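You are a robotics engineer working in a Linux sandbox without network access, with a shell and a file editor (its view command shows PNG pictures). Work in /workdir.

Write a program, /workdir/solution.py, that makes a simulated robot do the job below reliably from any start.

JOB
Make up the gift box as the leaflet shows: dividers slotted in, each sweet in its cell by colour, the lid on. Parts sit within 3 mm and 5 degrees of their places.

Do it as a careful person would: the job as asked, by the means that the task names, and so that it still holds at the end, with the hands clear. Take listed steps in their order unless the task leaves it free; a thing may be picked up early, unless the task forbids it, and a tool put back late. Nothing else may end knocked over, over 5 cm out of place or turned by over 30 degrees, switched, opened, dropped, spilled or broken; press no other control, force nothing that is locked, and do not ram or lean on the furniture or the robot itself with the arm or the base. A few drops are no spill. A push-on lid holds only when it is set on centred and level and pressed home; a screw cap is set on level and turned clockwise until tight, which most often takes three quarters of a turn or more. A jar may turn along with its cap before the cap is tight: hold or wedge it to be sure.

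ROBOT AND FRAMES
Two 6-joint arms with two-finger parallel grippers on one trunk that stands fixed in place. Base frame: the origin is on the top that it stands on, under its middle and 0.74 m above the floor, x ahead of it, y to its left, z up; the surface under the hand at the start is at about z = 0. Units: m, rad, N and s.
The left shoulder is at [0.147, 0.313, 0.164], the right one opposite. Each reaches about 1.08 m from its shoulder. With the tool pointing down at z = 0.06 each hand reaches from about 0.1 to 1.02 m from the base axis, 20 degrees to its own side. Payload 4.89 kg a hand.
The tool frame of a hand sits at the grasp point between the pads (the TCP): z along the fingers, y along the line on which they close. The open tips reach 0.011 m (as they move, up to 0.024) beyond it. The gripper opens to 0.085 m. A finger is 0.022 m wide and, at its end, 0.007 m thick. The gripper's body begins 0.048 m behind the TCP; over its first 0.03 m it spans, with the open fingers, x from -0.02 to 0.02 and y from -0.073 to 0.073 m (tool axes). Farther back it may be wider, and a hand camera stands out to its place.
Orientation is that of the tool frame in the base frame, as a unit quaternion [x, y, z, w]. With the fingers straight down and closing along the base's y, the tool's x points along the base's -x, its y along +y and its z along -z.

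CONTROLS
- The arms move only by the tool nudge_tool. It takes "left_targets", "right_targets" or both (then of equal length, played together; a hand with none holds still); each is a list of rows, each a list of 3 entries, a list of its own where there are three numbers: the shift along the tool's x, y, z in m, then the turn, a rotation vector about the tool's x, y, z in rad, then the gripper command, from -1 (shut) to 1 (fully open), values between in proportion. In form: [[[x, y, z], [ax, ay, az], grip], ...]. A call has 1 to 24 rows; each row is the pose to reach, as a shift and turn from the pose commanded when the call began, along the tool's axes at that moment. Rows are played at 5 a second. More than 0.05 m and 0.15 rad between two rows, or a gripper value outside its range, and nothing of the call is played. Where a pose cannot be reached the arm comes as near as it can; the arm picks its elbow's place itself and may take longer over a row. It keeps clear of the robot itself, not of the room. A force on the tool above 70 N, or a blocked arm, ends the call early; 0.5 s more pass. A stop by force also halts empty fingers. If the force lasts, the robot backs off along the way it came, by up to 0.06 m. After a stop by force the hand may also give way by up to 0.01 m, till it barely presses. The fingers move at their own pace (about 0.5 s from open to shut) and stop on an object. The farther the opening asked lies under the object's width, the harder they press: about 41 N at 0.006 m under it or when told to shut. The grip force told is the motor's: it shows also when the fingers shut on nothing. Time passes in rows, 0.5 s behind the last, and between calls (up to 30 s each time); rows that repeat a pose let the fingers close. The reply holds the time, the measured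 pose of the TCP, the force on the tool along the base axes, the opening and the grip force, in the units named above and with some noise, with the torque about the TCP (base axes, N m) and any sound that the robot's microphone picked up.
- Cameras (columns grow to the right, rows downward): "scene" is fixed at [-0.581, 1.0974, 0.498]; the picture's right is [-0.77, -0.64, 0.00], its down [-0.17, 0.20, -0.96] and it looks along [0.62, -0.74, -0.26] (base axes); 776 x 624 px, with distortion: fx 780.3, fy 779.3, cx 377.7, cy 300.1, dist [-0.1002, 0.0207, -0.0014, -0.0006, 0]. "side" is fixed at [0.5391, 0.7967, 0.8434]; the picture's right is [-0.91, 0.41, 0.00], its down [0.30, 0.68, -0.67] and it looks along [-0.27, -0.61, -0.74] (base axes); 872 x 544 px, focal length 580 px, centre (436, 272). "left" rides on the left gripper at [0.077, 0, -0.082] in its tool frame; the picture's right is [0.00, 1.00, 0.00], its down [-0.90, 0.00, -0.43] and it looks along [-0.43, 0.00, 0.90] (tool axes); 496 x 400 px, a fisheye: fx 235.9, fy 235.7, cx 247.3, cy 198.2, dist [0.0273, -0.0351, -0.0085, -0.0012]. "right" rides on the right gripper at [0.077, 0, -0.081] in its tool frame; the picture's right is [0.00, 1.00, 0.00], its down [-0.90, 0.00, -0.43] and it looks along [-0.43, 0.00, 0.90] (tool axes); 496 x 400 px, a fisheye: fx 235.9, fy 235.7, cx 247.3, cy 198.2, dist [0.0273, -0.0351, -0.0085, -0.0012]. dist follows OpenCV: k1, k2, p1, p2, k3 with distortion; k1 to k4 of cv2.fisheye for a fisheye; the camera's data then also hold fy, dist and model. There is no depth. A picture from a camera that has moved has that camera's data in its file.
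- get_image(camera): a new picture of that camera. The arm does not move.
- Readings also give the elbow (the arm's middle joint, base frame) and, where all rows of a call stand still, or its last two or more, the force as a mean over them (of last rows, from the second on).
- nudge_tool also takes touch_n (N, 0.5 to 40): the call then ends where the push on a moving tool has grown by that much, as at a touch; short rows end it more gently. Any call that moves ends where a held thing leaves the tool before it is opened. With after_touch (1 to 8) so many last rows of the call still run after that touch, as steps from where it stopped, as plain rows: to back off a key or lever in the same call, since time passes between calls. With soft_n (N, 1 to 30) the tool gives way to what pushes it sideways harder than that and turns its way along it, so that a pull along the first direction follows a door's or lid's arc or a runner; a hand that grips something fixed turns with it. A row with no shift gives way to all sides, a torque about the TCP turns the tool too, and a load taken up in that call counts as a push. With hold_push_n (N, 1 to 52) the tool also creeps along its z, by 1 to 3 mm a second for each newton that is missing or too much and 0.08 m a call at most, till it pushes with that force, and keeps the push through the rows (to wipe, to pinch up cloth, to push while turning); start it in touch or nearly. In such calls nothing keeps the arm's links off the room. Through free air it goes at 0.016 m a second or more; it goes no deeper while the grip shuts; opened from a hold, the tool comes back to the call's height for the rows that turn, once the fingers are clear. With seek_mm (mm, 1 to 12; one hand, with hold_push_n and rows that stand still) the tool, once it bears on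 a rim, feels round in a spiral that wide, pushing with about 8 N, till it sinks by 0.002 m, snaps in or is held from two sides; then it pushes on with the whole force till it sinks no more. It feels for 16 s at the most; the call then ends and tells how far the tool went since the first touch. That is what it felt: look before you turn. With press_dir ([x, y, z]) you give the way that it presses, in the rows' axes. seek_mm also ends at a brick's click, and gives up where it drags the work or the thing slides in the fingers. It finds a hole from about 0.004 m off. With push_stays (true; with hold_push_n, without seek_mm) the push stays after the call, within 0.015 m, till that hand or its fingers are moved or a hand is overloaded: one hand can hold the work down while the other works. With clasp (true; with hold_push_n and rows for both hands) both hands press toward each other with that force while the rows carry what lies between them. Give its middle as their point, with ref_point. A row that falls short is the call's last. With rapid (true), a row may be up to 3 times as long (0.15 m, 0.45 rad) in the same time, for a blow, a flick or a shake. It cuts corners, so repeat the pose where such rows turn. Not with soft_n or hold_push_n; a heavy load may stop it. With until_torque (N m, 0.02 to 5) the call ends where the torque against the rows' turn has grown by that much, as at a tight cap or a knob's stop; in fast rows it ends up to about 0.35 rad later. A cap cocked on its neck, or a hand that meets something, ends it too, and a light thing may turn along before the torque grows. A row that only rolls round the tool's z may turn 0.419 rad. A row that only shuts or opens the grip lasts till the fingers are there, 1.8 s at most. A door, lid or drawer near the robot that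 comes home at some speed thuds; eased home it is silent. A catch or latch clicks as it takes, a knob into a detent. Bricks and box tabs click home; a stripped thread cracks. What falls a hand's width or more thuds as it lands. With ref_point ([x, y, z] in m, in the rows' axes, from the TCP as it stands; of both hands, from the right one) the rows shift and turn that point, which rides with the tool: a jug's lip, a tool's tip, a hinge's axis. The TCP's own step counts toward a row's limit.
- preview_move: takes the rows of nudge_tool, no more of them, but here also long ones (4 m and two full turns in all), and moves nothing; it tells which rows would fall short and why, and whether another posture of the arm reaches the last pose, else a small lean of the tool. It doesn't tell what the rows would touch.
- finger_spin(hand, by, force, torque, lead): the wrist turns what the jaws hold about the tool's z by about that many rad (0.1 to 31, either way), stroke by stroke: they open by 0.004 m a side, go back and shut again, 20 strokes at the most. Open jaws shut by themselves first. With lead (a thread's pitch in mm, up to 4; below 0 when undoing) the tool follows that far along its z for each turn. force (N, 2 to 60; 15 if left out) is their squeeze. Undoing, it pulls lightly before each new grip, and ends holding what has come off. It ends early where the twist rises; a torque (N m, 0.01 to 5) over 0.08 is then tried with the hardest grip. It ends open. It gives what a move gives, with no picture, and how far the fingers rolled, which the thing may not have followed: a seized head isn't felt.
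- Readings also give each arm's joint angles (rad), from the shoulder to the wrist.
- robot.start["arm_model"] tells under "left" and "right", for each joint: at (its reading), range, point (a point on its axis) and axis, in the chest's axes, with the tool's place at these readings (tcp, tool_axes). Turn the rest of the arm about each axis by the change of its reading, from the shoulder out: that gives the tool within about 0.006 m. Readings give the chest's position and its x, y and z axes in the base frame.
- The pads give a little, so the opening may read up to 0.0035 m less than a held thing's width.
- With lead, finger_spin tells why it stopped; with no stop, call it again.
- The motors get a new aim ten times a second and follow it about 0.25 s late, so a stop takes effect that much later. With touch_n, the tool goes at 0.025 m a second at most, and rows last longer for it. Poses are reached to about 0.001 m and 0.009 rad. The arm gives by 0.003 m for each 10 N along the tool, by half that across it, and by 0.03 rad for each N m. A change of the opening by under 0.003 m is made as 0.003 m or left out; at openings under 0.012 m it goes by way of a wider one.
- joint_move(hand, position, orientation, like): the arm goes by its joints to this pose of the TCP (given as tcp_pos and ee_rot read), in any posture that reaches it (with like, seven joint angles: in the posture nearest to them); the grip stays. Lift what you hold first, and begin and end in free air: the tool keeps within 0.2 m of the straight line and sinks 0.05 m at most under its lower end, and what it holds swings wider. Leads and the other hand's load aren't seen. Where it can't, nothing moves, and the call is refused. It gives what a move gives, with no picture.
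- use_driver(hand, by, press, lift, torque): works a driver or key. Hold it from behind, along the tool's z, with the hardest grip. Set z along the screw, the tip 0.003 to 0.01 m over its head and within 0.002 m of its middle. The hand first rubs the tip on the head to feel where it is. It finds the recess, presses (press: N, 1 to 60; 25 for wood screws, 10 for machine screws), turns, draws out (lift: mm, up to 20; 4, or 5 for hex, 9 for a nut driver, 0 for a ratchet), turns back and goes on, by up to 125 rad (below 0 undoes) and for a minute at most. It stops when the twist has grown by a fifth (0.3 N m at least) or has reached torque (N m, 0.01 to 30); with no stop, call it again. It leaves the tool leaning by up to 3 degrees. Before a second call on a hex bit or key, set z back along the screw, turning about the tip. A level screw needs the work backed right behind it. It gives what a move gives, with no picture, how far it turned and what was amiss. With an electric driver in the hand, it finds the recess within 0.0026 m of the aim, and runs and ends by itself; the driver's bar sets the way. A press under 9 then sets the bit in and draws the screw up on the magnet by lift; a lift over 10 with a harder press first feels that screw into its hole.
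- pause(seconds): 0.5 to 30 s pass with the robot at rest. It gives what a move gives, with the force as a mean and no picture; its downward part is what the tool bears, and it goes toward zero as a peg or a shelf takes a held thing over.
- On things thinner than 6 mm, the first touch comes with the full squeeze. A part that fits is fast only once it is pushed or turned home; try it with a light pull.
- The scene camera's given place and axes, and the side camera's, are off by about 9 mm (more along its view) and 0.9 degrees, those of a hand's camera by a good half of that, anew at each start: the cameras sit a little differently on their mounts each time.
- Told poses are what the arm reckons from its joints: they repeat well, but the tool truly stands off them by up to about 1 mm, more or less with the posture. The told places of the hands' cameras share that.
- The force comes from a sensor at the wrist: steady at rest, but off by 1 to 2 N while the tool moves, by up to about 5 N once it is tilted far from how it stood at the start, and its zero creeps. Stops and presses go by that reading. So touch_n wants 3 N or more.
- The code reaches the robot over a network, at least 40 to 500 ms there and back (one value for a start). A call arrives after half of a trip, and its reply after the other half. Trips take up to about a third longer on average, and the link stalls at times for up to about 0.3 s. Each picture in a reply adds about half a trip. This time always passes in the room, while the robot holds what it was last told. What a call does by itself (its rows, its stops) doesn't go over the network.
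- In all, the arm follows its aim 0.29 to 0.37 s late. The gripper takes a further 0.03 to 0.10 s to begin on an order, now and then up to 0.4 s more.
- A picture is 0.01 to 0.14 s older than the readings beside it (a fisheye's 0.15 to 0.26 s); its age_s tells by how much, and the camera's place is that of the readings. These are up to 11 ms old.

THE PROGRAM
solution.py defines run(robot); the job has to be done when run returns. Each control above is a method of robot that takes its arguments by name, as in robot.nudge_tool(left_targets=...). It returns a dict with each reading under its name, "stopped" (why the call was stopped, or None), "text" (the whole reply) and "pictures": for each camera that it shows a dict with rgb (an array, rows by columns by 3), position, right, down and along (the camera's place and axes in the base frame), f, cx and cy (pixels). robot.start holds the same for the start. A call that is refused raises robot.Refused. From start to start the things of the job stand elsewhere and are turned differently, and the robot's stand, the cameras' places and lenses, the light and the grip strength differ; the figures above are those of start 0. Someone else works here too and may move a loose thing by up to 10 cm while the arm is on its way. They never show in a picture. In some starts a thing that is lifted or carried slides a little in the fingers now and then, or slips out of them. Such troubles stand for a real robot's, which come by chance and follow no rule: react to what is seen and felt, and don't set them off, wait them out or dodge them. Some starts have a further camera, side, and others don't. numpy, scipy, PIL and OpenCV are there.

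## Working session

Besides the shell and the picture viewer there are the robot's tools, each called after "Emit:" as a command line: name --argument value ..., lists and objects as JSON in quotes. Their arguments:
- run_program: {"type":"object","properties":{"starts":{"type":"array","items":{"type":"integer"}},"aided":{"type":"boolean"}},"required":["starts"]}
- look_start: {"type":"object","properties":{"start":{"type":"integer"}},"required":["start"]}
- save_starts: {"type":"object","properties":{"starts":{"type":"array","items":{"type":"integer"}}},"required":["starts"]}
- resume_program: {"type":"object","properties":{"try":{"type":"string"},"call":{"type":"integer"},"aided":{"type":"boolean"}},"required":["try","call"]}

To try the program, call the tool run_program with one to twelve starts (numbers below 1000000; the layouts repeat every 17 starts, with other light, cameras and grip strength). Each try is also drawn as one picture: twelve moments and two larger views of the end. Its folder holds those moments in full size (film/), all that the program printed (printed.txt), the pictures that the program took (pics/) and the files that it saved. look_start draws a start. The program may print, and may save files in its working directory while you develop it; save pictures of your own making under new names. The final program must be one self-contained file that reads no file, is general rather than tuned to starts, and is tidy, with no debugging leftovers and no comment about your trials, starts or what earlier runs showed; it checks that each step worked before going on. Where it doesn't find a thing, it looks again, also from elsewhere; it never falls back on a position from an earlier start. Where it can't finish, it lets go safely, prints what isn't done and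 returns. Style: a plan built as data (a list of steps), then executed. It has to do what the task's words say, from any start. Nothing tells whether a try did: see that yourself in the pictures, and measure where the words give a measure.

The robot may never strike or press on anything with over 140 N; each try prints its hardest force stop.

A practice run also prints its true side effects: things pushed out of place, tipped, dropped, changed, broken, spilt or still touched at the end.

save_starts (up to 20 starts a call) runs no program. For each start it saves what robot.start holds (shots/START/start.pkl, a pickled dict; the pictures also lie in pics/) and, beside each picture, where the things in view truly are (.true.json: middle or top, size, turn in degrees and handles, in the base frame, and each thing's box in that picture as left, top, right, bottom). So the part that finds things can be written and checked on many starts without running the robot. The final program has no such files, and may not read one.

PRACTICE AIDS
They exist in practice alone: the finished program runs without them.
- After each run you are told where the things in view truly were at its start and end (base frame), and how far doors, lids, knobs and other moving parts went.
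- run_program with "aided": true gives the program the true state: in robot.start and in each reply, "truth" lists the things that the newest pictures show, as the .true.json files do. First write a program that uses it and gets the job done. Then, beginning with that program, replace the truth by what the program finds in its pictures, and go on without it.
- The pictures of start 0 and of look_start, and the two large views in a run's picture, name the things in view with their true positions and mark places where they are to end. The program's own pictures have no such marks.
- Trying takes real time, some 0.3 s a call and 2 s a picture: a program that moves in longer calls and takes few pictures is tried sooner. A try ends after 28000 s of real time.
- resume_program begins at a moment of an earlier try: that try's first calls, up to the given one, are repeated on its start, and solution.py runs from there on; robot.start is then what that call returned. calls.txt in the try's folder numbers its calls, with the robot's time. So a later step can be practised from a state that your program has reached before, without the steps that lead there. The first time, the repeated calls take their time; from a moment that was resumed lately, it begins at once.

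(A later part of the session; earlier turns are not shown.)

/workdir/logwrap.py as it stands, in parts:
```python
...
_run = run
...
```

```bash
cd /workdir && sed -n 471,840p job.py; cat inject.py logwrap.py
```

```text
    """Brings the list of loose sweets up to date, and gives those that this picture shows."""
    seen = [sweet for sweet in find_sweets(view, centre, radius, TRAY_FLOOR + SWEET_HEIGHT)
            if not bench.in_box(sweet.top, 0.015)]
    bench.loose = seen + [old for old in bench.loose if all(apart(old.top, new.top) > 0.03 for new in seen)]
    return seen


def loose_sweet(bench, colour):
    """A sweet of this colour that stands outside the box: a clear one, and far from the arm's foot."""
    hand = bench.left
    views = bench.looks(hand, TRAY_SPOTS)
    while not (sweets := [sweet for sweet in bench.loose if sweet.colour == colour]):
        view = next(views, None)
        if not view:
            return None
        spot_sweets(bench, view)
    return max(sweets, key=lambda sweet: min(sweet.contrast, 0.6) + apart(sweet.top, hand.base))


def pinch(hand, opening):
    """Closes on a sweet a little more at a time, till it is held, but too lightly to dent."""
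    for _ in range(14):
        closed, squeeze = hand.move_fingers(opening), hand.squeeze
        note('pinch', opening * 1000, hand.opening * 1000, squeeze, closed)
        if closed and 1.8 < squeeze < 6.5:
            return
        hand.set_opening(opening + 0.005)
        opening -= max(3.3 - squeeze, -0.6) / 3000
    raise Trouble("the fingers missed the sweet")


def best_sweet_pose(bench, top, leans, opening):
    """A pose at an upright sweet that the arm can reach, with room for the hand."""
    hand, blocks = bench.left, [block for block in bench.blocks() if apart(block.frame.pos, top) > 0.02]
    for lean in leans:
        middle = np.arctan2(*hand.outward(top)[1::-1]) if lean < 0 else hand.neutral_yaw(top)
        poses = [sweet_pose(top, middle + yaw, lean) for yaw in np.radians([0, -20, 20, -40, 40, -60, 60, -80, 80])]
        poses.sort(key=lambda pose: -min(room(pose, opening, blocks) // 0.003, 2))
        for pose in [pose for pose in poses if clear_of_back(pose)][:4]:
            if hand.can_pick(pose, SWEET_LIFT):
                return pose
    return None


def take_sweet(bench, sweet):
    hand = bench.left
    pose = best_sweet_pose(bench, sweet.top, (0, -0.3, -0.5, -0.7), SWEET_OPEN)
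    if not pose:
        raise Trouble(f"the {sweet.colour} sweet is out of reach")
    hand.asked_opening = SWEET_OPEN
    hand.travel(pose.shifted(SWEET_LIFT * UP))
    sightings = 0
    for _ in range(2):
        for seen in spot_sweets(bench, hand.look(), sweet.top, 0.12):
            if seen.colour == sweet.colour and apart(seen.top, sweet.top) < 0.012:
                note('sweet', sweet.colour, pose.lean, (seen.top - sweet.top) * 1000, seen.contrast)
                sweet, pose, sightings = seen, sweet_pose(seen.top, pose.yaw, pose.lean), sightings + 1
        hand.settle(pose.shifted(0.04 * UP), 0.0012)
    bench.loose = [other for other in bench.loose if apart(other.top, sweet.top) > 0.02]
    if not sightings:
        raise Trouble(f"the {sweet.colour} sweet is not where it was seen")
    if not hand.go(pose, stride=0.003, touch_n=3) and hand.pose.pos[2] > pose.pos[2] + 0.008:
        raise Trouble(f"something is in the way to the {sweet.colour} sweet")
    pinch(hand, SWEET_WIDTH - 0.0017)
    hand.load = Load(hand.tool.inverse() @ Frame.flat(*sweet.top[:2], 0), hand.pose)
    bench.vacated.append(sweet.top)
    hand.go(hand.pose.shifted(SWEET_LIFT * UP), stride=0.01)


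def set_down(hand, pose):
    """Lowers the held sweet to about that pose, till it stands, and lets it go."""
    hand.settle(pose.shifted(0.03 * UP), 0.001)
    hand.tare()
    if not hand.go(pose.shifted(0.011 * UP), stride=0.002, touch_n=3):
        raise Trouble("something is in the sweet's way")
    hand.lower(0)
    hand.press_down(1.3, pose.pos[2] - 0.003, 0.0012)
    note('down', (hand.pose.pos - pose.pos) * 1000, hand.push, hand.opening, hand.squeeze)
    hand.let_go(0.004)
    hand.rise(0.05)


def set_on_tray(bench, lean):
    """Sets the held sweet where another has stood, with the tool at this lean, and gives its top."""
    hand = bench.left
    free = [top for top in bench.vacated if all(apart(top, other.top) > 0.05 for other in bench.loose)]
    for top in sorted(free, key=lambda top: -apart(top, hand.base))[:4]:
        pose = best_sweet_pose(bench, top, [lean], SWEET_WIDTH + 0.004)
        if pose:
            hand.travel(pose.shifted((SWEET_LIFT + 0.005) * UP))
            set_down(hand, pose.shifted(0.002 * UP))
            return top
    raise Trouble("there is no free place on the tray")


def drag(bench, top, step):
    """Lays the finger tips lightly on a sweet's top and draws it along. False if no top is at that height."""
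    hand = bench.left
    hand.asked_opening = 0.014
    pose = Pose(top + tip_reach(0.014) * UP, hand.easy_yaw(top, bench.box.yaw, np.pi / 2))
    hand.travel(pose.shifted(0.02 * UP))
    hand.settle(pose.shifted(0.012 * UP))
    hand.tare()
    touched = hand.go(pose.shifted(0.004 * UP), stride=0.001, touch_n=3) and hand.press_down(1.5, pose.pos[2] - 0.006, 0.0006)
    note('drag', touched, (hand.pose.pos - pose.pos) * 1000, hand.push, step * 1000)
    if touched:
        hand.nudge([(*(t * step[:2]), 0, 0) for t in (0.15, 0.3, 0.45, 0.6, 0.8, 1, 1, 1)])
    hand.rise(0.04)
    return touched


def look_into(bench, colour, cell):
    """The top of the sweet of this colour that stands in the cell, if there is one."""
    hand = bench.left

    def aim(turned):
        """The camera stands toward the box's middle, as far as the wrist allows with ease."""
        top = bench.cell_top(cell)
        neutral = hand.neutral_yaw(top)
        x, y, _ = top - bench.box.pos + 0.02 * heading(neutral)
        return Pose(top + 0.055 * UP, neutral + wrap(np.arctan2(y, x) - neutral) / 2 + turned)

    for turned in (0, 1.2, -1.2):
        hand.asked_opening = SWEET_OPEN
        view = bench.hover(hand, partial(aim, turned))
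        for sweet in find_sweets(view, bench.cell_top(cell), 0.022, BOX_FLOOR + SWEET_HEIGHT):
            note('in cell', sweet.colour, cell, bench.box.rot.T @ (sweet.top - bench.cell_top(cell)) * 1000, sweet.contrast)
            if sweet.colour == colour:
                return sweet.top
    return None


def centre_sweet(bench, colour, cell):
    """Draws the sweet in this cell to the cell's middle. False if no sweet of this colour stands there."""
    for tolerance in (0.0014, 0.0016, 0.0018, 0.002, 0.0022):
        top = look_into(bench, colour, cell)
        if top is not None and apart(top, bench.cell_top(cell)) < tolerance:
            return True
        if top is None or not drag(bench, top, bench.cell_top(cell) - top):
            break
    return False


def fallen_sweet(bench, colour, places):
    """A sweet of this colour that has tipped over or stands in the box, but not in a cell that is done."""
    for place in places:
        views = bench.survey(bench.left, place)
        for view in views:
            spot_sweets(bench, view)
        done = [bench.cell_top(cell) - SWEET_HEIGHT / 2 * UP for cell, right in bench.filled.items() if right]
        for sweet in find_tumbled(views, colour, place, SURVEY_RADIUS):
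            note('tumbled', sweet.score, sweet.tilt, sweet.middle * 1000) if sweet.score > 0.5 else None
            astray = sweet.tilt > 0.4 or bench.in_box(sweet.middle)
            if sweet.score > 0.58 and astray and all(np.linalg.norm(sweet.middle - other) > 0.016 for other in done):
                bench.loose = [other for other in bench.loose if apart(other.top, sweet.middle) > 0.03]
                return sweet
    return None


def righting_grips(bench, sweet):
    """Ways to take a fallen sweet, the best first: the room for the hand, the pose, the opening,
    and the lean at which the sweet will be nearest to upright."""
    hand, blocks, ways = bench.left, bench.blocks(), []
    yaws = hand.neutral_yaw(sweet.middle) + np.radians(np.arange(-150, 151, 6))
    leans = (0,) if bench.in_box(sweet.middle) else (0, LEANS[1], -0.4, -0.8)
    for yaw, lean, (opening, back, cost) in product(yaws, leans, ((0.054, 0.016, 0), (0.046, 0.016, 0.2), (0.05, 0.028, 0.6))):
        pose = Pose(sweet.middle, yaw, lean).backed(back)
        final = np.clip(lean + np.arctan2(sweet.axis @ heading(yaw), sweet.axis[2]), *LEANS)
        tilt = np.arccos(np.clip((turn((lean - final) * heading(yaw + np.pi / 2)) @ sweet.axis)[2], -1, 1))
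        gap = room(pose, opening, blocks)
        cost += max(tilt, 0.3) + 1500 * max(0.0015 - gap, 0) + 0.1 * (hand.twist(pose) + abs(lean))
        ways.append((cost, gap, pose, opening, final))
    return [way[1:] for way in sorted(ways, key=lambda way: way[0])]


def stand_up(bench, colour, places):
    """Brings a fallen sweet of this colour back onto the tray, upright."""
    hand, drags = bench.left, 0
    for _ in range(7):
        sweet = fallen_sweet(bench, colour, places)
        if not sweet:
            return
        bench.lost, ways = sweet.middle, righting_grips(bench, sweet)
        middle = bench.cell_top(np.rint(bench.box.to_local(sweet.middle)[:2] / CELL))
        on_floor = bench.in_box(sweet.middle) and sweet.middle[2] < BOX_FLOOR + 0.024
        if on_floor and apart(sweet.middle, middle) > 0.003 and drags < 2:
            drags += 1
            drag(bench, sweet.middle + (SWEET_HEIGHT / 2 + 0.004 * np.sin(sweet.tilt)) * UP, middle - sweet.middle)
            places = [middle]
            continue
        way = next((way for way in ways[:40] if hand.can_pick(way[1], SWEET_LIFT)), None)
        if not way:
            raise Trouble(f"the fallen {colour} sweet is out of reach")
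        gap, pose, hand.asked_opening, final = way
        note('righting', gap, pose.angles, hand.asked_opening, final)
        hand.travel(pose.shifted(0.05 * UP))
        hand.settle(pose.shifted(0.035 * UP))
        if not hand.go(pose, stride=0.002, touch_n=3):
            hand.lower(-0.002)
        note('reached', (hand.pose.pos - pose.pos) * 1000)
        pinch(hand, SWEET_WIDTH)
        hand.load = Load(hand.tool.inverse() @ Frame.flat(*sweet.middle[:2], 0), hand.pose)
        hand.go(hand.pose.shifted(max(CARRY_HEIGHT + 0.022 - sweet.middle[2], 0.03) * UP), stride=0.008)
        bench.lost = set_on_tray(bench, final)
        places, drags = [bench.lost], 0
    raise Trouble(f"the fallen {colour} sweet could not be stood up")


def put_in_cell(bench, cell):
    """The fingers go in along a diagonal of the cell, where there is room for them."""
    hand = bench.left
    middle = bench.cell_top(cell)
    turns = [np.pi / 2 + side * CELL_DIAGONAL + k * np.pi for side in (1, -1) for k in (0, 1)]

    def aim(turned):
        top = bench.cell_top(cell)
        return sweet_pose(top, hand.easy_yaw(top, bench.box.yaw + turned, 2 * np.pi))

    turns.sort(key=lambda turned: hand.twist(aim(turned)) - 15 * heading(aim(turned).yaw) @ (middle - bench.box.pos))
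    lift = CARRY_HEIGHT - BOX_FLOOR
    turned = next((turned for turned in turns if hand.can_pick(aim(turned), lift)), None)
    if turned is None:
        raise Trouble("the cell is out of reach")
    bench.filled[cell] = False
    bench.hover(hand, lambda: aim(turned).shifted(lift * UP))
    set_down(hand, aim(turned))


def fill_cell(bench, colour, cell):
    """Sees to it that a sweet of this colour stands in the middle of the cell."""
    hand = bench.use(bench.left)
    if cell in bench.filled:
        bench.filled[cell] = centre_sweet(bench, colour, cell)
        if bench.filled[cell]:
            bench.lost = None
            return
    if bench.lost is not None or cell in bench.filled:
        stand_up(bench, colour, [place for place in (bench.lost, bench.box.pos) if place is not None])
        bench.lost = None
    sweet = loose_sweet(bench, colour)
    if not sweet:
        stand_up(bench, colour, [TRAY_AREA, (TRAY_AREA + bench.box.pos) / 2, bench.box.pos])
        raise Trouble(f"no {colour} sweet stood on the tray")
    take_sweet(bench, sweet)
    if abs(hand.pose.lean) > 0.1:
        take_sweet(bench, replace(sweet, top=set_on_tray(bench, hand.pose.lean)))
        if abs(hand.pose.lean) > 0.1:
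            raise Trouble("the sweet can't be taken from straight above")
    put_in_cell(bench, cell)
    bench.filled[cell] = centre_sweet(bench, colour, cell)
    if not bench.filled[cell]:
        raise Trouble("the sweet does not stand in the middle of its cell")


# ---------------------------------------------------------------- the lid

LID_AREA = np.array([0.5, -0.35, 0])
LID_SPOTS = [spot(0.5, -0.38, 0.28), spot(0.42, -0.3, 0.22, -0.5), spot(0.45, -0.48, 0.22, 0.5)]
LID_GRIP = spot(0, 0, 0.0355).frame
LID_HOME = Frame.flat(0, 0, 0, BOX_RIM - PLUG_DEPTH)


def take_lid(bench):
    hand, fit = bench.right, None
    if bench.lost is not None:
        fit = find_fallen_lid(bench.survey(hand, bench.lost), bench.lost, SURVEY_RADIUS)
    fit = fit or next(filter(None, (find_lid(view, LID_AREA, 0.25) for view in bench.looks(hand, LID_SPOTS))), None)
    if not fit:
        bench.lost = bench.box.pos
        raise Trouble("the lid was not found")
    lid = fit.frame.facing(hand.easy_yaw(fit.frame.pos, fit.frame.yaw))
    hand.asked_opening = 0.036
    hand.travel(hand.pose_for(lid @ LID_GRIP).backed(0.075))
    for _ in range(2):
        fit = fit_outline([hand.look()], LID, lid)
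        note('lid', fit.support, lid.to_local(fit.frame.pos) * 1000, wrap(fit.frame.yaw - lid.yaw), lid.pos[2], lid.rot[2])
        if fit.support < 0.5:
            raise Trouble("the lid is not where it was seen")
        lid = fit.frame
        hand.settle(hand.pose_for(lid @ LID_GRIP).backed(0.03))
    pose = hand.pose_for(lid @ LID_GRIP)
    if not hand.go(pose, stride=0.003, touch_n=5) and hand.off(pose) > 0.006:
        raise Trouble("something is in the way to the lid's handle")
    hand.load = Load(clamp(hand, lid, 2 * HANDLE_HALF[1]), hand.pose)
    height = max(CARRY_HEIGHT, lid.pos[2] + 0.03)
    hand.go(hand.pose.shifted((height - lid.pos[2]) * UP), stride=0.01)
    hand.go(hand.pose.shifted(min(0.35 - lid.pos[0], 0) * AXES[0] * (not bench.in_box(lid.pos))))
    return height


def put_lid_on(bench):
    hand = bench.use(bench.right)
    if bench.lost is None:
        bench.hover(hand, lambda: Pose(bench.box.pos + TRAVEL_HEIGHT * UP, hand.easy_yaw(bench.box.pos, bench.box.yaw)))
    height = take_lid(bench)
    place = min((LID_HOME @ flip for flip in FLIPS), key=lambda place: hand.twist(bench.over(hand, place, 0)))
    still = np.zeros(3)
    wiggles = [circle(0.001), swing(still, 0, 0.012), circle(0.002), swing(still, 0, 0.025), circle(0.003)]
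    for _ in range(4):
        bench.level(hand, place @ Frame.flat(0, 0, 0.07), height)
        view = bench.hover(hand, lambda: bench.over(hand, place, BOX_RIM + 0.025))
        measure_load(hand, view, LID, (0.003, 0.002, 0, 0, 0, 0.02))
        hand.settle(bench.over(hand, place, BOX_RIM + 0.003))
        if bench.sink(hand, place, [], 4, wiggles)[0]:
            break
        height = CARRY_HEIGHT
        hand.rise(0.02)
    else:
        raise Trouble("it does not go into the box")
    hand.press_down(20, hand.pose.pos[2] - 0.004, 0.001)
    note('pressed', hand.push, (hand.tool @ hand.load.held).pos[2] * 1000)
    hand.lower(-0.006)
    hand.let_go(0.02)
    bench.lost = hand.tool.pos
    hand.rise(0.06)
    view = hand.look()
    fit = fit_outline([view], LID, bench.box @ place, (0.003, 0.003, 0.002, 0.01, 0.01, 0.02))
    miss = (bench.box @ place).inverse() @ fit.frame
    note('lid on', fit.support, miss.pos * 1000, turn_vector(miss.rot))
    if fit.support < 0.5 or np.linalg.norm(miss.pos) > 0.004 or np.linalg.norm(turn_vector(miss.rot)) > 0.035:
        raise Trouble("it does not sit level on the box")
    bench.lost = None


# ---------------------------------------------------------------- the plan

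LEAFLET = [["pink", "green", "purple"],
           ["white", "yellow", "white"],
           ["purple", "green", "pink"]]
CELLS = [(f"the {colour} sweet in row {row + 1}, cell {column + 1}", (colour, (column - 1, 1 - row)))
         for row, colours in enumerate(LEAFLET) for column, colour in enumerate(colours)]

PLAN = [("clear the hands", clear_hands, ()),
        *[(f"look at the box with the {side} hand", calibrate, (side,)) for side in ("left", "right")],
        *[(f"slot in the {which} {kind} divider", slot_divider, (kind, side))
          for kind in ("long", "short") for which, side in (("first", 1), ("second", -1))],
        *[(f"put {what}", fill_cell, arguments) for what, arguments in CELLS],
        *[(f"check {what}", fill_cell, arguments) for what, arguments in CELLS],
        ("put the lid on", put_lid_on, ()),
        ("clear the hands", clear_hands, ())]
TRIES = 8


def carry_out(bench, name, action, arguments):
    """Tries a step till it works. False if it never does."""
    for _ in range(TRIES):
        try:
            note('STEP', name)
            action(bench, *arguments)
            return True
        except Trouble as trouble:
            print(f"{name}: {trouble}")
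            note('TROUBLE', str(trouble))
            bench.recover()
    return False


def run(robot):
    bench = Bench(robot)
    for index, step in enumerate(PLAN):
        if not carry_out(bench, *step):
            carry_out(bench, *PLAN[-1])
            print("Not done: " + "; ".join(name for name, _, _ in PLAN[index:-1]))
            return
    print("The gift box is made up.")

# ---- fault injection (development only): the fingers open by themselves during a carry ----
import zlib as _z
_RND = None
_send0 = Hand._send
_step = {'name': '', 'left': 0, 'count': None, 'load': None}
_carry0 = carry_out
def carry_out(bench, name, action, arguments):
    global _RND
    if _RND is None: _RND = np.random.default_rng(_z.crc32(bench.left.robot.start['pictures']['left']['rgb'].tobytes()) + SEED)
    p = [v for k, v in FAULTS.items() if k in name and not name.startswith('check')]
    _step.update(name=name, left=int(bool(p) and _RND.random() < p[0]), count=None, load=None)
    return _carry0(bench, name, action, arguments)
def _send1(self, rows, **options):
    if self.load and _step['left'] and not options:
        if _step['count'] is None: _step['count'] = int(_RND.integers(*ROWS))
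        shifts = np.diff([[0] * 6] + [r[0] + list(np.array(r[1]) * 0.25) for r in rows], axis=0)
        for k, s in enumerate(shifts):
            if np.linalg.norm(s) > 0.006:
                _step['count'] -= 1
                if _step['count'] <= 0:
                    _step['left'] = 0
                    wide = min(1, 2 * (self.opening + 0.005) / 0.085 - 1)
                    tail = [rows[min(k + j, len(rows) - 1)] for j in range(3)]
                    _send0(self, rows[:k] + [[r[0], r[1], wide] for r in tail] + [[*tail[-1][:2], wide]] * 2)
                    _send0(self, [[[0, 0, 0], [0, 0, 0], rows[0][2]]] * 3)
                    note('INJECT', self.tool.pos * 1000, self.gripping); print('INJECT', _step['name'], self.tool.pos.round(3))
                    return
    _send0(self, rows, **options)
Hand._send = _send1

# ---- development logging ----
import pickle as _pk, traceback as _tb
class _Log:
    def __init__(s, robot):
        s._r = robot; s.log = []; s.Refused = robot.Refused; s.n = 0
        s.start = robot.start; s._add('start', {}, robot.start)
    def _add(s, name, kw, r):
        q = {k: v for k, v in r.items() if k != 'pictures'}
        q['pictures'] = {c: dict(p, rgb=cv2.imencode('.png', p['rgb'])[1]) for c, p in r.get('pictures', {}).items() if c in ('left', 'right') or name != 'start'}
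        s.log.append((name, kw, q))
    def __getattr__(s, name):
        f = getattr(s._r, name)
        def g(**kw):
            s.n += 1
            try: r = f(**kw)
            except s.Refused as e:
                print('REFUSED', name, e); raise
            s._add(name, kw, r)
            return r
        return g
_NOTES = []
def note(*a):
    def f(x):
        if isinstance(x, np.ndarray): return np.array2string(x, precision=3 if np.abs(x).max() < 0.5 else 1, suppress_small=True, separator=',').replace(' ', '')
        if isinstance(x, (float, np.floating)): return f'{x:.3f}'
        if isinstance(x, tuple): return ' '.join(map(f, x))
        return str(x)
    _NOTES.append(f'{len(LOG.log) - 1} ' + f(a))
_run = run
def run(robot):
    global LOG
    LOG = _Log(robot)
    try: _run(LOG)
    finally: _pk.dump(LOG.log, open('log.pkl', 'wb')); open('notes.txt', 'w').write('\n'.join(_NOTES) + '\n')
```

```bash
cd /workdir && python3 - <<'E'
s=open('logwrap.py').read()
s=s.replace("""            s.n += 1
""","""            s.n += 1
            if s.n > globals().get('BUDGET', 1500): raise _Over()
""").replace("class _Log:","class _Over(Exception): pass\nclass _Log:").replace("""    try: _run(LOG)
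""","""    try: _run(LOG)
    except _Over: print('OVER BUDGET')
""")
open('logwrap.py','w').write(s)
E
./build.sh job.py; for d in runs/018_*; do wc -l $d/calls.txt; done | head -14; cat shownotes.py calls.py pics.py held.py dev.py ev.py
```

```text
872 runs/018_start0/calls.txt
815 runs/018_start10/calls.txt
926 runs/018_start12/calls.txt
847 runs/018_start15/calls.txt
805 runs/018_start16/calls.txt
800 runs/018_start2/calls.txt
797 runs/018_start3/calls.txt
755 runs/018_start4/calls.txt
784 runs/018_start5/calls.txt
799 runs/018_start6/calls.txt
820 runs/018_start8/calls.txt
825 runs/018_start9/calls.txt
import sys,re,pickle,numpy as np
run=sys.argv[1]; a=int(sys.argv[2]); b=int(sys.argv[3]); skip=(sys.argv[4] if len(sys.argv)>4 else 'sink|track|wiggle')
what=sys.argv[5] if len(sys.argv)>5 else 'divider'
L=pickle.load(open(run+'/log.pkl','rb')); last=None
for l in open(run+'/notes.txt'):
    w=l.split()
    if not w or not a<=int(w[0])<=b or re.search(skip,l): continue
    if w[1] in ('grip','righting','INJECT') :
        r=[r for n,kw,r in L[:int(w[0])+1] if r.get('truth')][-1] if w[1]!='INJECT' else [r for n,kw,r in L[int(w[0]):] if r.get('truth')][0]
        s='      T '+'; '.join('%s %s y%d t%d'%(t['name'][:5],np.rint(np.array(t['centre'])*1000).astype(int).tolist(),t['yaw'],t['tilt']) for t in r['truth'] if what in t['name'] and (abs(t['tilt']-90)<89 or abs(t['centre'][2]-0.02)>0.0021))
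        if s!=last: print(s)
        last=s
    print(l.strip()[:130])
import sys
from dev import *
np.set_printoptions(precision=1,suppress=True,linewidth=200)
L=loadlog(sys.argv[1]); side=sys.argv[4]; p=[np.array(r[side+"_tcp_pos"])*1000 for n,kw,r in L[:int(sys.argv[2])+1] if side+"_tcp_pos" in r][-1]
for i in range(int(sys.argv[2]),int(sys.argv[3])+1):
    n,kw,r=L[i]
    if n=='get_image': 
        if r.get('truth'):
            t=min(r['truth'],key=lambda t:np.linalg.norm(np.array(t['centre'])-p/1000+0.02*UP)); print(i,'img',t['name'][:12],t['centre'],t['yaw'],t['tilt'],t['foot_top_z'])
        continue
    if n=='preview_move': print(i,'preview',r['text'][:150]); continue
    p=np.array(r[side+'_tcp_pos'])*1000; P=Pose.of(toolof(r,side),0); rows=kw.get(side+'_targets',[])
    print(i,n[:5],len(rows),'g%.4f'%((rows[-1][2]+1)*0.0425) if rows else '',p,'yaw %.2f lean %.2f'%(P.yaw,P.lean),r[side+'_wrist_force'],r[side+'_width'],r[side+'_grip_force'],(r['stopped'] or '')[:60],r.get('sound',''),[k for k in r if 'sound' in k or 'hear' in k])
import sys
from geo import *; from mont import mont
def pics(run):
    L=loadlog(run); return [(i,list(r['pictures'].values())[0]['rgb'][...,::-1].copy()) for i,(n,kw,r) in enumerate(L) if n=='get_image']
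if __name__=='__main__':
    run=int(sys.argv[1]) if sys.argv[1].isdigit() else sys.argv[1]
    P=pics(run); print([i for i,_ in P])
    sel=eval('P['+sys.argv[2]+']') if ':' in sys.argv[2] else [p for p in P if p[0] in eval('['+sys.argv[2]+']')]
    mont([p[1] for p in sel],int(sys.argv[3]) if len(sys.argv)>3 else 4,sys.argv[5] if len(sys.argv)>5 else 'v/a.png',float(sys.argv[4]) if len(sys.argv)>4 else 1,[p[0] for p in sel])
import sys
from dev import *
np.set_printoptions(precision=1,suppress=True,linewidth=200)
def held(run,verbose=True):
    L=loadlog(run); last=None
    for i,(n,kw,r) in enumerate(L):
        if 'left_tcp_pos' in r: last=r
        if n!='get_image' or not r.get('truth'): continue
        side=kw['camera']; T=toolof(last,side)
        t=min(r['truth'],key=lambda t:np.linalg.norm(np.array(t['centre'])-T.pos+0.015*UP))
        p=T.to_local(t['centre'])*1000
        if last[side+'_grip_force']>1 and np.linalg.norm(p)<60: print(i,t['name'][:12],p,'tilt',t['tilt'],'yaw',round(np.degrees(wrap(np.radians(t['yaw'])-T.yaw,np.pi))),'z',t['foot_top_z'],last[side+'_width'],last[side+'_grip_force'])
if __name__=='__main__': held(sys.argv[1])
from lib import *
from geo import loadlog
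from mont import mont
import pickle, json, glob
def toolof(r,side): return Frame(np.array(r[side+'_tcp_pos']),Rotation.from_quat(r[side+'_ee_rot']).as_matrix())
def views(run,cams=None):
    """{index: View}; cameras are built from the first picture of each side"""
    L=loadlog(run); cams={} if cams is None else cams; out={}; last=None
    for i,(n,kw,r) in enumerate(L):
        if 'left_tcp_pos' in r: last=r
        for side,p in r['pictures'].items():
            if side not in ('left','right'): continue
            if side not in cams: cams[side]=Camera(p,toolof(last,side))
            v=View(p,cams[side],last[side+'_tcp_pos'],last[side+'_width']); v.side=side; v.truth=r.get('truth'); v.raw=p['rgb']; v.opening=last[side+'_width']
            if n=='get_image': out[i]=v
    return out,cams,L
def top(v,frame,hx,hy,cell,img=None):
    x,y=np.meshgrid(np.arange(-hx,hx,cell),np.arange(hy,-hy,-cell))
    uv=v.project(frame.to_world(np.stack([x,y,0*x],-1))).astype(np.float32)
    return cv2.remap(v.raw[...,::-1].copy() if img is None else img,uv[...,0],uv[...,1],cv2.INTER_CUBIC)
def draw(v,outline=None,frame=None,s=2,im=None,col=(0,255,0),gamma=0.8):
    if im is None: im=cv2.resize((255*(v.raw[...,::-1]/255.)**gamma).astype(np.uint8),None,fx=s,fy=s,interpolation=cv2.INTER_CUBIC)
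    if outline is not None:
        for p in v.project(frame.to_world(outline.points if hasattr(outline,'points') else outline)):
            cv2.circle(im,(int((p[0]+.5)*s),int((p[1]+.5)*s)),1,col,-1)
    return im
def shot(s,side):
    S=pickle.load(open(f'shots/{s}/start.pkl','rb')); p=S['pictures'][side]
    v=View(p,Camera(p,toolof(S,side)),S[side+'_tcp_pos'],S[side+'_width']); v.raw=p['rgb']
    T=[]
    for fn in glob.glob(f'shots/{s}/pics/*.true.json'):
        J=json.load(open(fn)); J=J if isinstance(J,list) else J.get('things',J)
        for t in J:
            if not any(u['name']==t['name'] and u['centre']==t['centre'] for u in T): T.append(t)
    v.truth=T
    return v
def err(frame,T,name):
    c=[t for t in T if t['name'].startswith(name)]
    if not c: return None
    t=min(c,key=lambda t:np.hypot(*(np.array(t['centre'][:2])-frame.pos[:2])))
    F=Frame.flat(*t['centre'][:2],np.radians(t['yaw']))
    return (F.to_local(frame.pos)[:2]*1000).round(1).tolist(),round(float(np.degrees(wrap(frame.yaw-F.yaw,np.pi))),1)
_cal={}
def survey(s):
    V,cams,L=views(f'runs/012_start{s}'); k=sorted(V); W=[V[i] for i in k]
    b=[t for t in W[3].truth if 'wooden' in t['name']][0]; box=Frame.flat(*b['centre'][:2],np.radians(b['yaw']))
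    moved=s in (2,4,8,9,14)
    f=fit_outline(W[2:7] if moved else W[1:5],EMPTY_BOX,box,reaches=(12,8,4,2.5,2,1.5),calibrate=True)
    g=fit_outline(W[8:12],EMPTY_BOX,box,reaches=(12,8,4,2.5,2,1.5),calibrate=True)
    for c in cams.values(): c.calibrated=True
    for v in W: v.clear=v._clear_pixels(v.opening)
    return W
STARTS=[1, 2, 3, 4, 7, 8, 9, 10, 11, 12, 14, 15]
def jobviews(run):
    """views of a job run, calibrated from its own calibration pictures"""
    V,cams,L=views(run); notes=open(run+'/notes.txt').read().splitlines()
    for line in notes:
        w=line.split()
        if len(w)>2 and w[1]=='calib' and float(w[2])>0.8:
            k=[i for i in sorted(V) if i<=int(w[0])][-4:]; W=[V[i] for i in k]
            f=find_box(W[2],(0.33,-0.03),0.25)
            if W[0].truth:
                b=[t for t in W[2].truth if 'wooden' in t['name']][0]; box=Frame.flat(*b['centre'][:2],np.radians(b['yaw']))
            else: box=Frame.flat(*f.frame.pos[:2],f.frame.yaw)
            fit_outline(W,EMPTY_BOX,box,reaches=(12,8,4,2.5,2,1.5),calibrate=True); W[0].camera.calibrated=True
    for v in V.values(): v.clear=v._clear_pixels(v.opening)
    return V,L
def drops():
    D=pickle.load(open('v/drops.pkl','rb'))
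    for d in D:
        for v in d[4]: v.rgb=v.rgb.astype(np.float32); v.grey=v.rgb@GREY; v.log=np.log(v.rgb+8)
    return D
def stored(name):
    for run,i,d,png in pickle.load(open(name,'rb')):
        v=View.__new__(View); v.__dict__.update(d); v.raw=cv2.imdecode(png,1)
        v.rgb=cv2.GaussianBlur(v.raw.astype(np.float32),(0,0),0.6); v.grey=v.rgb@GREY; v.log=np.log(v.rgb+8); v.clear=v._clear_pixels(v.opening)
        yield run,i,v
import sys, pickle, glob, numpy as np, collections
def wrap(a,p): return (a+p/2)%p-p/2
LEAF={(-1,1):'pink',(0,1):'green',(1,1):'purple',(-1,0):'white',(0,0):'yellow',(1,0):'white',(-1,-1):'purple',(0,-1):'green',(1,-1):'pink'}
def judge(things):
    """things: list of (name, middle, turn)"""
    box=[t for t in things if 'wooden gift box' in t[0]][0]
    a=np.radians(box[2]); R=np.array([[np.cos(a),-np.sin(a)],[np.sin(a),np.cos(a)]])
    out=collections.defaultdict(list); bad=[]; cells={}
    for n,m,t in things:
        l=(np.array(m[:2])-box[1][:2])@R*1000; z=m[2]*1000; d=t-box[2]
        if 'long div' in n: e=np.linalg.norm([l[0],abs(l[1])-31,z-18]); r=wrap(d,180); k='div'
        elif 'short div' in n: e=np.linalg.norm([abs(l[0])-35,l[1],z-18]); r=wrap(d-90,180); k='div'
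        elif 'mochi' in n:
            c=np.clip(np.rint(l/[70,62]),-1,1); e=np.linalg.norm([*(l-c*[70,62]),z-22]); r=0; k='sweet'
            cells[tuple(int(v) for v in c)]=n.split()[0]
        elif 'clear lid' in n: e=np.linalg.norm([*l,z-56]); r=wrap(d,180); k='lid'
        else: continue
        out[k].append(e)
        if e>3 or abs(r)>5: bad.append((n,l.round(1),z,r))
    if cells!=LEAF: bad.append(cells)
    return ' '.join(f'{k}[{len(v)}] {max(v):.1f}' for k,v in out.items())+(' OK' if not bad and [len(out[k]) for k in ('div','sweet','lid')]==[4,9,1] else f' BAD {bad}')
if __name__=='__main__':
  for d in sys.argv[1:]:
    log=pickle.load(open(d+'/log.pkl','rb'))
    best=None
    for i,(n,kw,r) in enumerate(log):
        if n=='get_image' and r.get('truth'): best=(i,r['truth'])
    th=[(t['name'],np.array(t['centre']),t['yaw']) for t in best[1] if 'centre' in t]
    try: print(d, best[0], len(log), judge(th))
    except Exception as e: print(d,'??',e, best[1][:1])
```

Emit:
run_program --starts '[101,102,103,104]'

```text
start 101: the program ran to its end; ended at 1251 s after 828 calls; force stops 0; side effects: none; picture: runs/022_start101/film.png
truly, at the start (base frame, m): wooden gift box middle [0.289, -0.004, 0.023], turned -169.0 degrees; long divider middle [0.193, -0.279, 0.02], turned -73.0 degrees; short divider middle [0.258, -0.26, 0.02], turned -73.0 degrees; long divider middle [0.225, -0.269, 0.02], turned -73.0 degrees; short divider middle [0.291, -0.25, 0.02], turned -73.0 degrees; pink mochi sweet middle [0.416, 0.32, 0.02], turned -97.0 degrees; green mochi sweet middle [0.351, 0.402, 0.02], turned -60.0 degrees; purple mochi sweet middle [0.26, 0.263, 0.02], turned -23.0 degrees; white mochi sweet middle [0.342, 0.328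, 0.02], turned 14.0 degrees; yellow mochi sweet middle [0.277, 0.41, 0.02], turned 51.0 degrees; white mochi sweet middle [0.407, 0.246, 0.02], turned 88.0 degrees; purple mochi sweet middle [0.334, 0.255, 0.02], turned 125.0 degrees; green mochi sweet middle [0.269, 0.337, 0.02], turned 162.0 degrees; pink mochi sweet middle [0.424, 0.393, 0.02], turned -161.0 degrees; clear lid middle [0.539, -0.372, 0.016], turned 109.0 degrees; gift box leaflet middle [0.614, 0.092, 0.133], turned -91.0 degrees
truly, at the end (base frame, m): wooden gift box middle [0.29, -0.003, 0.023], turned -168.0 degrees; long divider middle [0.284, 0.027, 0.018], turned -168.0 degrees; short divider middle [0.256, -0.01, 0.018], turned 102.0 degrees; long divider middle [0.296, -0.034, 0.018], turned -168.0 degrees; short divider middle [0.324, 0.003, 0.018], turned 102.0 degrees; pink mochi sweet middle [0.208, 0.043, 0.022], turned 141.0 degrees; green mochi sweet middle [0.278, 0.057, 0.022], turned -123.0 degrees; purple mochi sweet middle [0.234, -0.079, 0.022], turned -133.0 degrees; white mochi sweet middle [0.222, -0.017, 0.022], turned -132.0 degrees; yellow mochi sweet middle [0.29, -0.004, 0.022], turned -8.0 degrees; white mochi sweet middle [0.359, 0.01, 0.022], turned 50.0 degrees; purple mochi sweet middle [0.346, 0.072, 0.022], turned 93.0 degrees; green mochi sweet middle [0.302, -0.064, 0.022], turned 123.0 degrees; pink mochi sweet middle [0.37, -0.05, 0.022], turned 143.0 degrees; clear lid middle [0.289, -0.004, 0.056], turned -168.0 degrees; sweets tray middle [0.342, 0.328, 0.006], turned -97.0 degrees
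put the white sweet in row 2, cell 1: the fingers missed the sweet
The gift box is made up.

start 102: the program ran to its end; ended at 1292 s after 753 calls; force stops 0; side effects: none; picture: runs/022_start102/film.png
truly, at the start (base frame, m): wooden gift box middle [0.345, 0.048, 0.023], turned 8.0 degrees; long divider middle [0.138, -0.176, 0.02], turned -95.0 degrees; short divider middle [0.206, -0.181, 0.02], turned -95.0 degrees; long divider middle [0.172, -0.178, 0.02], turned -95.0 degrees; short divider middle [0.24, -0.184, 0.02], turned -95.0 degrees; pink mochi sweet middle [0.45, 0.407, 0.02], turned -90.0 degrees; green mochi sweet middle [0.376, 0.48, 0.02], turned -53.0 degrees; purple mochi sweet middle [0.303, 0.332, 0.02], turned -16.0 degrees; white mochi sweet middle [0.376, 0.406, 0.02], turned 21.0 degrees; yellow mochi sweet middle [0.302, 0.48, 0.02], turned 58.0 degrees; white mochi sweet middle [0.451, 0.333, 0.02], turned 95.0 degrees; purple mochi sweet middle [0.377, 0.332, 0.02], turned 132.0 degrees; green mochi sweet middle [0.302, 0.406, 0.02], turned 169.0 degrees; pink mochi sweet middle [0.45, 0.481, 0.02], turned -154.0 degrees; clear lid middle [0.48, -0.245, 0.016], turned 9.0 degrees; gift box leaflet middle [0.625, 0.159, 0.133], turned -89.0 degrees
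truly, at the end (base frame, m): wooden gift box middle [0.349, 0.049, 0.023], turned 8.0 degrees; long divider middle [0.353, 0.018, 0.018], turned -172.0 degrees; short divider middle [0.384, 0.055, 0.018], turned -82.0 degrees; long divider middle [0.344, 0.08, 0.018], turned -172.0 degrees; short divider middle [0.314, 0.044, 0.018], turned -82.0 degrees; pink mochi sweet middle [0.271, 0.1, 0.022], turned -150.0 degrees; green mochi sweet middle [0.34, 0.11, 0.022], turned -28.0 degrees; purple mochi sweet middle [0.289, -0.022, 0.022], turned -147.0 degrees; white mochi sweet middle [0.418, 0.059, 0.022], turned -44.0 degrees; yellow mochi sweet middle [0.349, 0.048, 0.022], turned -30.0 degrees; white mochi sweet middle [0.279, 0.038, 0.022], turned 46.0 degrees; purple mochi sweet middle [0.409, 0.121, 0.022], turned -176.0 degrees; green mochi sweet middle [0.358, -0.012, 0.022], turned 69.0 degrees; pink mochi sweet middle [0.427, -0.003, 0.022], turned 134.0 degrees; clear lid middle [0.348, 0.048, 0.056], turned 8.0 degrees; sweets tray middle [0.376, 0.406, 0.006], turned -90.0 degrees
The gift box is made up.

start 103: the program ran to its end; ended at 1231 s after 881 calls; force stops 0; side effects: none; picture: runs/022_start103/film.png
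truly, at the start (base frame, m): wooden gift box middle [0.362, 0.014, 0.023], turned -4.0 degrees; long divider middle [0.156, -0.214, 0.02], turned -127.0 degrees; short divider middle [0.21, -0.254, 0.02], turned -127.0 degrees; long divider middle [0.183, -0.234, 0.02], turned -127.0 degrees; short divider middle [0.238, -0.275, 0.02], turned -127.0 degrees; pink mochi sweet middle [0.36, 0.325, 0.02], turned -89.0 degrees; green mochi sweet middle [0.285, 0.398, 0.02], turned -52.0 degrees; purple mochi sweet middle [0.212, 0.25, 0.02], turned -15.0 degrees; white mochi sweet middle [0.286, 0.324, 0.02], turned 22.0 degrees; yellow mochi sweet middle [0.211, 0.398, 0.02], turned 59.0 degrees; white mochi sweet middle [0.36, 0.251, 0.02], turned 96.0 degrees; purple mochi sweet middle [0.286, 0.25, 0.02], turned 133.0 degrees; green mochi sweet middle [0.212, 0.324, 0.02], turned 170.0 degrees; pink mochi sweet middle [0.359, 0.399, 0.02], turned -153.0 degrees; clear lid middle [0.462, -0.342, 0.016], turned 122.0 degrees; gift box leaflet middle [0.61, 0.184, 0.133], turned -87.0 degrees
truly, at the end (base frame, m): wooden gift box middle [0.363, 0.016, 0.023], turned -4.0 degrees; long divider middle [0.361, -0.015, 0.018], turned 176.0 degrees; short divider middle [0.399, 0.014, 0.018], turned -94.0 degrees; long divider middle [0.366, 0.047, 0.018], turned 176.0 degrees; short divider middle [0.329, 0.019, 0.018], turned -94.0 degrees; pink mochi sweet middle [0.298, 0.082, 0.022], turned -49.0 degrees; green mochi sweet middle [0.367, 0.077, 0.022], turned -25.0 degrees; purple mochi sweet middle [0.289, -0.041, 0.022], turned -45.0 degrees; white mochi sweet middle [0.433, 0.01, 0.022], turned -33.0 degrees; yellow mochi sweet middle [0.364, 0.016,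 0.022], turned -10.0 degrees; white mochi sweet middle [0.295, 0.02, 0.022], turned 47.0 degrees; purple mochi sweet middle [0.438, 0.072, 0.022], turned -172.0 degrees; green mochi sweet middle [0.359, -0.046, 0.022], turned 124.0 degrees; pink mochi sweet middle [0.429, -0.05, 0.022], turned 129.0 degrees; clear lid middle [0.363, 0.015, 0.056], turned 176.0 degrees; sweets tray middle [0.286, 0.324, 0.006], turned -89.0 degrees
The gift box is made up.

start 104: the program ran to its end; ended at 1262 s after 816 calls; force stops 0; side effects: none; picture: runs/022_start104/film.png
truly, at the start (base frame, m): wooden gift box middle [0.325, 0.047, 0.023], turned -84.0 degrees; long divider middle [0.062, -0.184, 0.02], turned -77.0 degrees; short divider middle [0.128, -0.169, 0.02], turned -77.0 degrees; long divider middle [0.095, -0.177, 0.02], turned -77.0 degrees; short divider middle [0.161, -0.162, 0.02], turned -77.0 degrees; pink mochi sweet middle [0.392, 0.344, 0.02], turned -90.0 degrees; green mochi sweet middle [0.319, 0.418, 0.02], turned -53.0 degrees; purple mochi sweet middle [0.244, 0.271, 0.02], turned -16.0 degrees; white mochi sweet middle [0.318, 0.344, 0.02], turned 21.0 degrees; yellow mochi sweet middle [0.245, 0.419, 0.02], turned 58.0 degrees; white mochi sweet middle [0.392, 0.27, 0.02], turned 95.0 degrees; purple mochi sweet middle [0.318, 0.27, 0.02], turned 132.0 degrees; green mochi sweet middle [0.244, 0.345, 0.02], turned 169.0 degrees; pink mochi sweet middle [0.393, 0.418, 0.02], turned -154.0 degrees; clear lid middle [0.429, -0.294, 0.016], turned 115.0 degrees; gift box leaflet middle [0.572, 0.163, 0.133], turned -89.0 degrees
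truly, at the end (base frame, m): wooden gift box middle [0.325, 0.048, 0.023], turned -84.0 degrees; long divider middle [0.294, 0.045, 0.018], turned -84.0 degrees; short divider middle [0.321, 0.083, 0.018], turned -173.0 degrees; long divider middle [0.356, 0.052, 0.018], turned -84.0 degrees; short divider middle [0.329, 0.013, 0.018], turned -174.0 degrees; pink mochi sweet middle [0.379, 0.125, 0.022], turned -56.0 degrees; green mochi sweet middle [0.387, 0.056, 0.022], turned -116.0 degrees; purple mochi sweet middle [0.256, 0.111, 0.022], turned -31.0 degrees; white mochi sweet middle [0.334, -0.021, 0.022], turned -24.0 degrees; yellow mochi sweet middle [0.326, 0.049, 0.022], turned 5.0 degrees; white mochi sweet middle [0.318, 0.117, 0.022], turned 143.0 degrees; purple mochi sweet middle [0.395, -0.015, 0.022], turned 103.0 degrees; green mochi sweet middle [0.264, 0.041, 0.022], turned 35.0 degrees; pink mochi sweet middle [0.272, -0.028, 0.022], turned 48.0 degrees; clear lid middle [0.326, 0.048, 0.056], turned -83.0 degrees; sweets tray middle [0.318, 0.344, 0.006], turned -90.0 degrees
The gift box is made up.
```

```bash
cd /workdir; ls runs/022_start101 runs/022_start101/film; cp solution.py v/solution_022.py; grep -h pinch runs/022_*/notes.txt | awk '{print $3,$4,$5,$6}' | tr '\n' ';' | cut -c1-6000; echo; grep -n -B22 -A12 TROUBLE runs/022_start101/notes.txt | cut -c1-120
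```

```text
runs/022_start101:
calls.txt
film
film.png
log.pkl
notes.txt
pics
printed.txt
solution.py

runs/022_start101/film:
00_0s.png
01_45s.png
02_100s.png
03_143s.png
04_204s.png
05_286s.png
06_442s.png
07_610s.png
08_752s.png
09_879s.png
10_1083s.png
11_1251s.png
38.300 38.800 0.800 True;37.467 38.800 3.100 True;38.300 39.400 1.700 True;37.767 39.400 3.500 True;38.300 38.800 0.500 True;37.367 38.800 3.700 False;37.500 38.800 3.700 True;38.300 38.100 0.100 True;37.233 37.100 0.000 True;36.133 36.000 0.100 True;35.067 35.400 0.000 True;33.967 34.000 0.100 True;32.900 33.300 0.000 True;31.800 32.000 0.100 True;30.733 31.300 0.100 True;29.667 29.900 0.000 True;28.567 29.200 0.100 True;27.500 27.200 0.000 True;26.400 25.800 0.000 True;25.300 25.200 0.100 True;24.233 24.100 0.000 True;38.300 38.400 0.100 True;37.233 38.400 2.600 True;38.300 39.400 3.100 True;38.300 39.400 1.000 True;37.533 39.400 5.500 True;38.300 39.400 3.800 False;38.467 39.400 1.100 True;37.733 39.400 5.300 True;38.300 38.800 0.100 True;37.233 38.800 4.300 True;38.300 39.400 1.600 False;37.733 39.400 4.300 True;38.300 38.800 0.100 True;37.233 38.800 3.400 True;38.300 39.400 3.800 True;38.300 38.800 0.500 True;37.367 38.800 1.600 True;36.800 38.800 2.400 True;38.300 39.500 2.200 True;38.300 39.500 1.900 True;38.300 39.500 2.500 True;38.300 38.800 1.500 True;37.700 38.800 1.200 True;37.000 38.800 2.500 True;38.300 39.500 1.500 True;37.700 39.500 2.600 True;38.300 39.500 2.600 True;38.300 39.500 1.600 True;37.733 39.500 1.100 True;37.000 39.500 3.400 True;38.300 39.500 1.300 True;37.633 39.500 3.000 True;38.300 39.500 2.300 False;37.967 39.500 2.000 True;38.300 39.700 1.900 True;38.300 38.700 1.100 True;37.567 38.700 1.800 True;37.067 38.700 2.500 True;38.300 38.700 1.800 True;37.800 38.700 1.700 True;37.267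 38.700 2.500 True;38.300 39.000 1.600 True;37.733 39.000 2.800 True;38.300 38.700 1.100 True;37.567 38.700 2.300 True;38.300 39.700 1.700 True;37.767 39.700 2.300 True;38.300 38.400 0.500 True;37.367 38.400 2.800 True;38.300 38.400 1.200 True;37.600 38.400 2.300 True;38.300 39.700 1.700 True;37.767 39.700 2.200 True;38.300 39.700 1.300 True;37.633 39.700 4.200 True;38.300 39.000 1.900 True;38.300 39.700 0.800 True;37.467 39.700 5.000 True;38.300 40.000 2.000 True;38.300 39.700 2.000 True;38.300 39.200 2.000 True;38.300 39.600 1.600 True;37.733 39.600 5.200 True;38.300 38.900 0.000 True;37.200 38.500 2.000 True;38.300 39.200 2.900 True;38.300 40.000 1.600 True;37.733 40.000 5.400 True;38.300 39.600 3.900 True;38.300 39.600 0.500 True;37.367 39.600 6.600 True;37.567 39.600 4.300 True;38.300 39.600 1.400 True;37.667 39.600 11.100 False;37.867 39.600 4.500 False;38.067 39.600 4.300 True;38.300 39.600 2.400 True;38.300 39.200 1.600 True;37.733 39.200 3.200 True;38.300 39.200 1.300 True;37.633 39.200 3.400 True;38.300 39.600 2.600 True;

199-406 pinch 37.367 38.800 3.700 False
200-408 pinch 37.500 38.800 3.700 True
201-413 track 0.889 0.863 [-0.064,-0.111,0.] 0.000
202-427 down [0.059,0.268,0.3] 4.550 0.039 3.800
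203-431 track 1.000 1.000 [-0.143,0.099,0.] -0.001
204-431 in cell purple 1 1 [-0.5,0.6,0.] 0.991
205-431 STEP put the white sweet in row 2, cell 1
206-434 sweet white 0 [0.2,-0.5,0.] 1.081
207-440 pinch 38.300 38.100 0.100 True
208-442 pinch 37.233 37.100 0.000 True
209-444 pinch 36.133 36.000 0.100 True
210-446 pinch 35.067 35.400 0.000 True
211-448 pinch 33.967 34.000 0.100 True
212-450 pinch 32.900 33.300 0.000 True
213-452 pinch 31.800 32.000 0.100 True
214-454 pinch 30.733 31.300 0.100 True
215-456 pinch 29.667 29.900 0.000 True
216-458 pinch 28.567 29.200 0.100 True
217-460 pinch 27.500 27.200 0.000 True
218-462 pinch 26.400 25.800 0.000 True
219-464 pinch 25.300 25.200 0.100 True
220-466 pinch 24.233 24.100 0.000 True
221:467 TROUBLE the fingers missed the sweet
222-471 STEP put the white sweet in row 2, cell 1
223-477 sweet white 0 [0.443,-0.273,0.] 1.089
224-479 sweet white 0 [0.171,0.031,0.] 1.050
225-481 pinch 38.300 38.400 0.100 True
226-483 pinch 37.233 38.400 2.600 True
227-489 track 0.880 0.767 [-0.273,0.203,0.] -0.000
228-503 down [0.9,0.4,-0.3] 3.280 0.038 2.800
229-507 track 0.953 0.905 [0.007,-0.063,0.] 0.000
230-507 in cell white -1 0 [0.7,0.4,0.] 1.048
231-507 STEP put the yellow sweet in row 2, cell 2
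232-515 sweet yellow -0.300 [-0.11,0.315,0.] 1.535
233-517 sweet yellow -0.300 [0.112,0.285,0.] 1.575
```

```bash
cd /workdir && for s in 0 2 3 5 8 12 14; do echo == $s; cut -c1-110 runs/021_start$s/printed.txt | uniq -c | head -16; done; echo; grep -l "slipped" runs/0*/printed.txt | grep -v 021_ | while read f; do echo $f $(grep -h slipped $f | cut -c1-90| head -3); done
```

```text
== 0
      1 INJECT slot in the first long divider [0.261 0.002 0.094]
      1 slot in the first long divider: it has slipped out of the right hand
      1 slot in the second long divider: it has slipped out of the right hand
      1 slot in the second long divider: the long divider is not where it was seen
      1 INJECT slot in the second long divider [ 0.2   -0.058  0.093]
      1 slot in the second long divider: it has slipped out of the right hand
      5 slot in the second long divider: the long divider is not where it was seen
      1 Not done: slot in the second long divider; slot in the first short divider; slot in the second short divider
== 2
      1 INJECT slot in the first long divider [0.23  0.037 0.092]
      1 slot in the first long divider: it has slipped out of the right hand
      1 slot in the first long divider: the fingers did not get hold of it
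      1 slot in the first long divider: the long divider is not where it was seen
      1 INJECT slot in the second long divider [ 0.159 -0.049  0.092]
      1 slot in the second long divider: it has slipped out of the right hand
      1 INJECT slot in the first short divider [0.244 0.013 0.094]
      1 slot in the first short divider: it has slipped out of the right hand
      1 slot in the first short divider: the fingers did not get hold of it
      1 slot in the first short divider: the short divider is not where it was seen
      5 slot in the first short divider: it does not go into its grooves
      1 Not done: slot in the first short divider; slot in the second short divider
== 3
      1 INJECT slot in the first long divider [ 0.31  -0.086  0.084]
      1 slot in the first long divider: it has slipped out of the right hand
      1 INJECT slot in the second long divider [ 0.254 -0.372  0.083]
      1 slot in the second long divider: it has slipped out of the right hand
      6 slot in the second long divider: the long divider is not where it was seen
      1 INJECT slot in the first short divider [ 0.356 -0.349  0.093]
      1 slot in the first short divider: it has slipped out of the right hand
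      1 INJECT slot in the second short divider [ 0.321 -0.208  0.094]
      1 slot in the second short divider: it has slipped out of the right hand
      1 The gift box is made up.
== 5
      1 INJECT slot in the second long divider [ 0.238 -0.224  0.093]
      1 slot in the second long divider: it has slipped out of the right hand
      5 slot in the second long divider: the long divider is not where it was seen
      1 slot in the second long divider: the fingers did not get hold of it
      1   while recovering: the right hand was stopped: stopped in row 3 (right hand): the held thing left the tool; t
      1 INJECT slot in the first short divider [ 0.32  -0.05   0.092]
      1 slot in the first short divider: it has slipped out of the right hand
      1 INJECT slot in the second short divider [ 0.32  -0.061  0.092]
      1 slot in the second short divider: it has slipped out of the right hand
      1 The gift box is made up.
== 8
      1 INJECT slot in the second long divider [ 0.302 -0.18   0.093]
      1 slot in the second long divider: it has slipped out of the right hand
      5 slot in the second long divider: the long divider is not where it was seen
      8 slot in the first short divider: it does not go into its grooves
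      1 Not done: slot in the first short divider; slot in the second short divider
== 12
      1 INJECT slot in the first long divider [ 0.32  -0.175  0.091]
      1 slot in the first long divider: it has slipped out of the right hand
      1 INJECT slot in the second long divider [ 0.334 -0.276  0.092]
      1 slot in the second long divider: it has slipped out of the right hand
      1 INJECT slot in the first short divider [ 0.321 -0.252  0.093]
      1 slot in the first short divider: it has slipped out of the right hand
      7 slot in the first short divider: something is in the way to the short divider
      1 Not done: slot in the first short divider; slot in the second short divider
== 14
      1 INJECT slot in the first long divider [ 0.349 -0.358  0.09 ]
      1 slot in the first long divider: it has slipped out of the right hand
      4 slot in the first long divider: something is in the way to the long divider
      1 slot in the first long divider: the fingers did not get hold of it
      2 slot in the first long divider: something is in the way to the long divider
      1 Not done: slot in the first long divider; slot in the second long divider; slot in the first short divider; sl

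runs/018_start0/printed.txt slot in the second long divider: it has slipped out of the right hand
```

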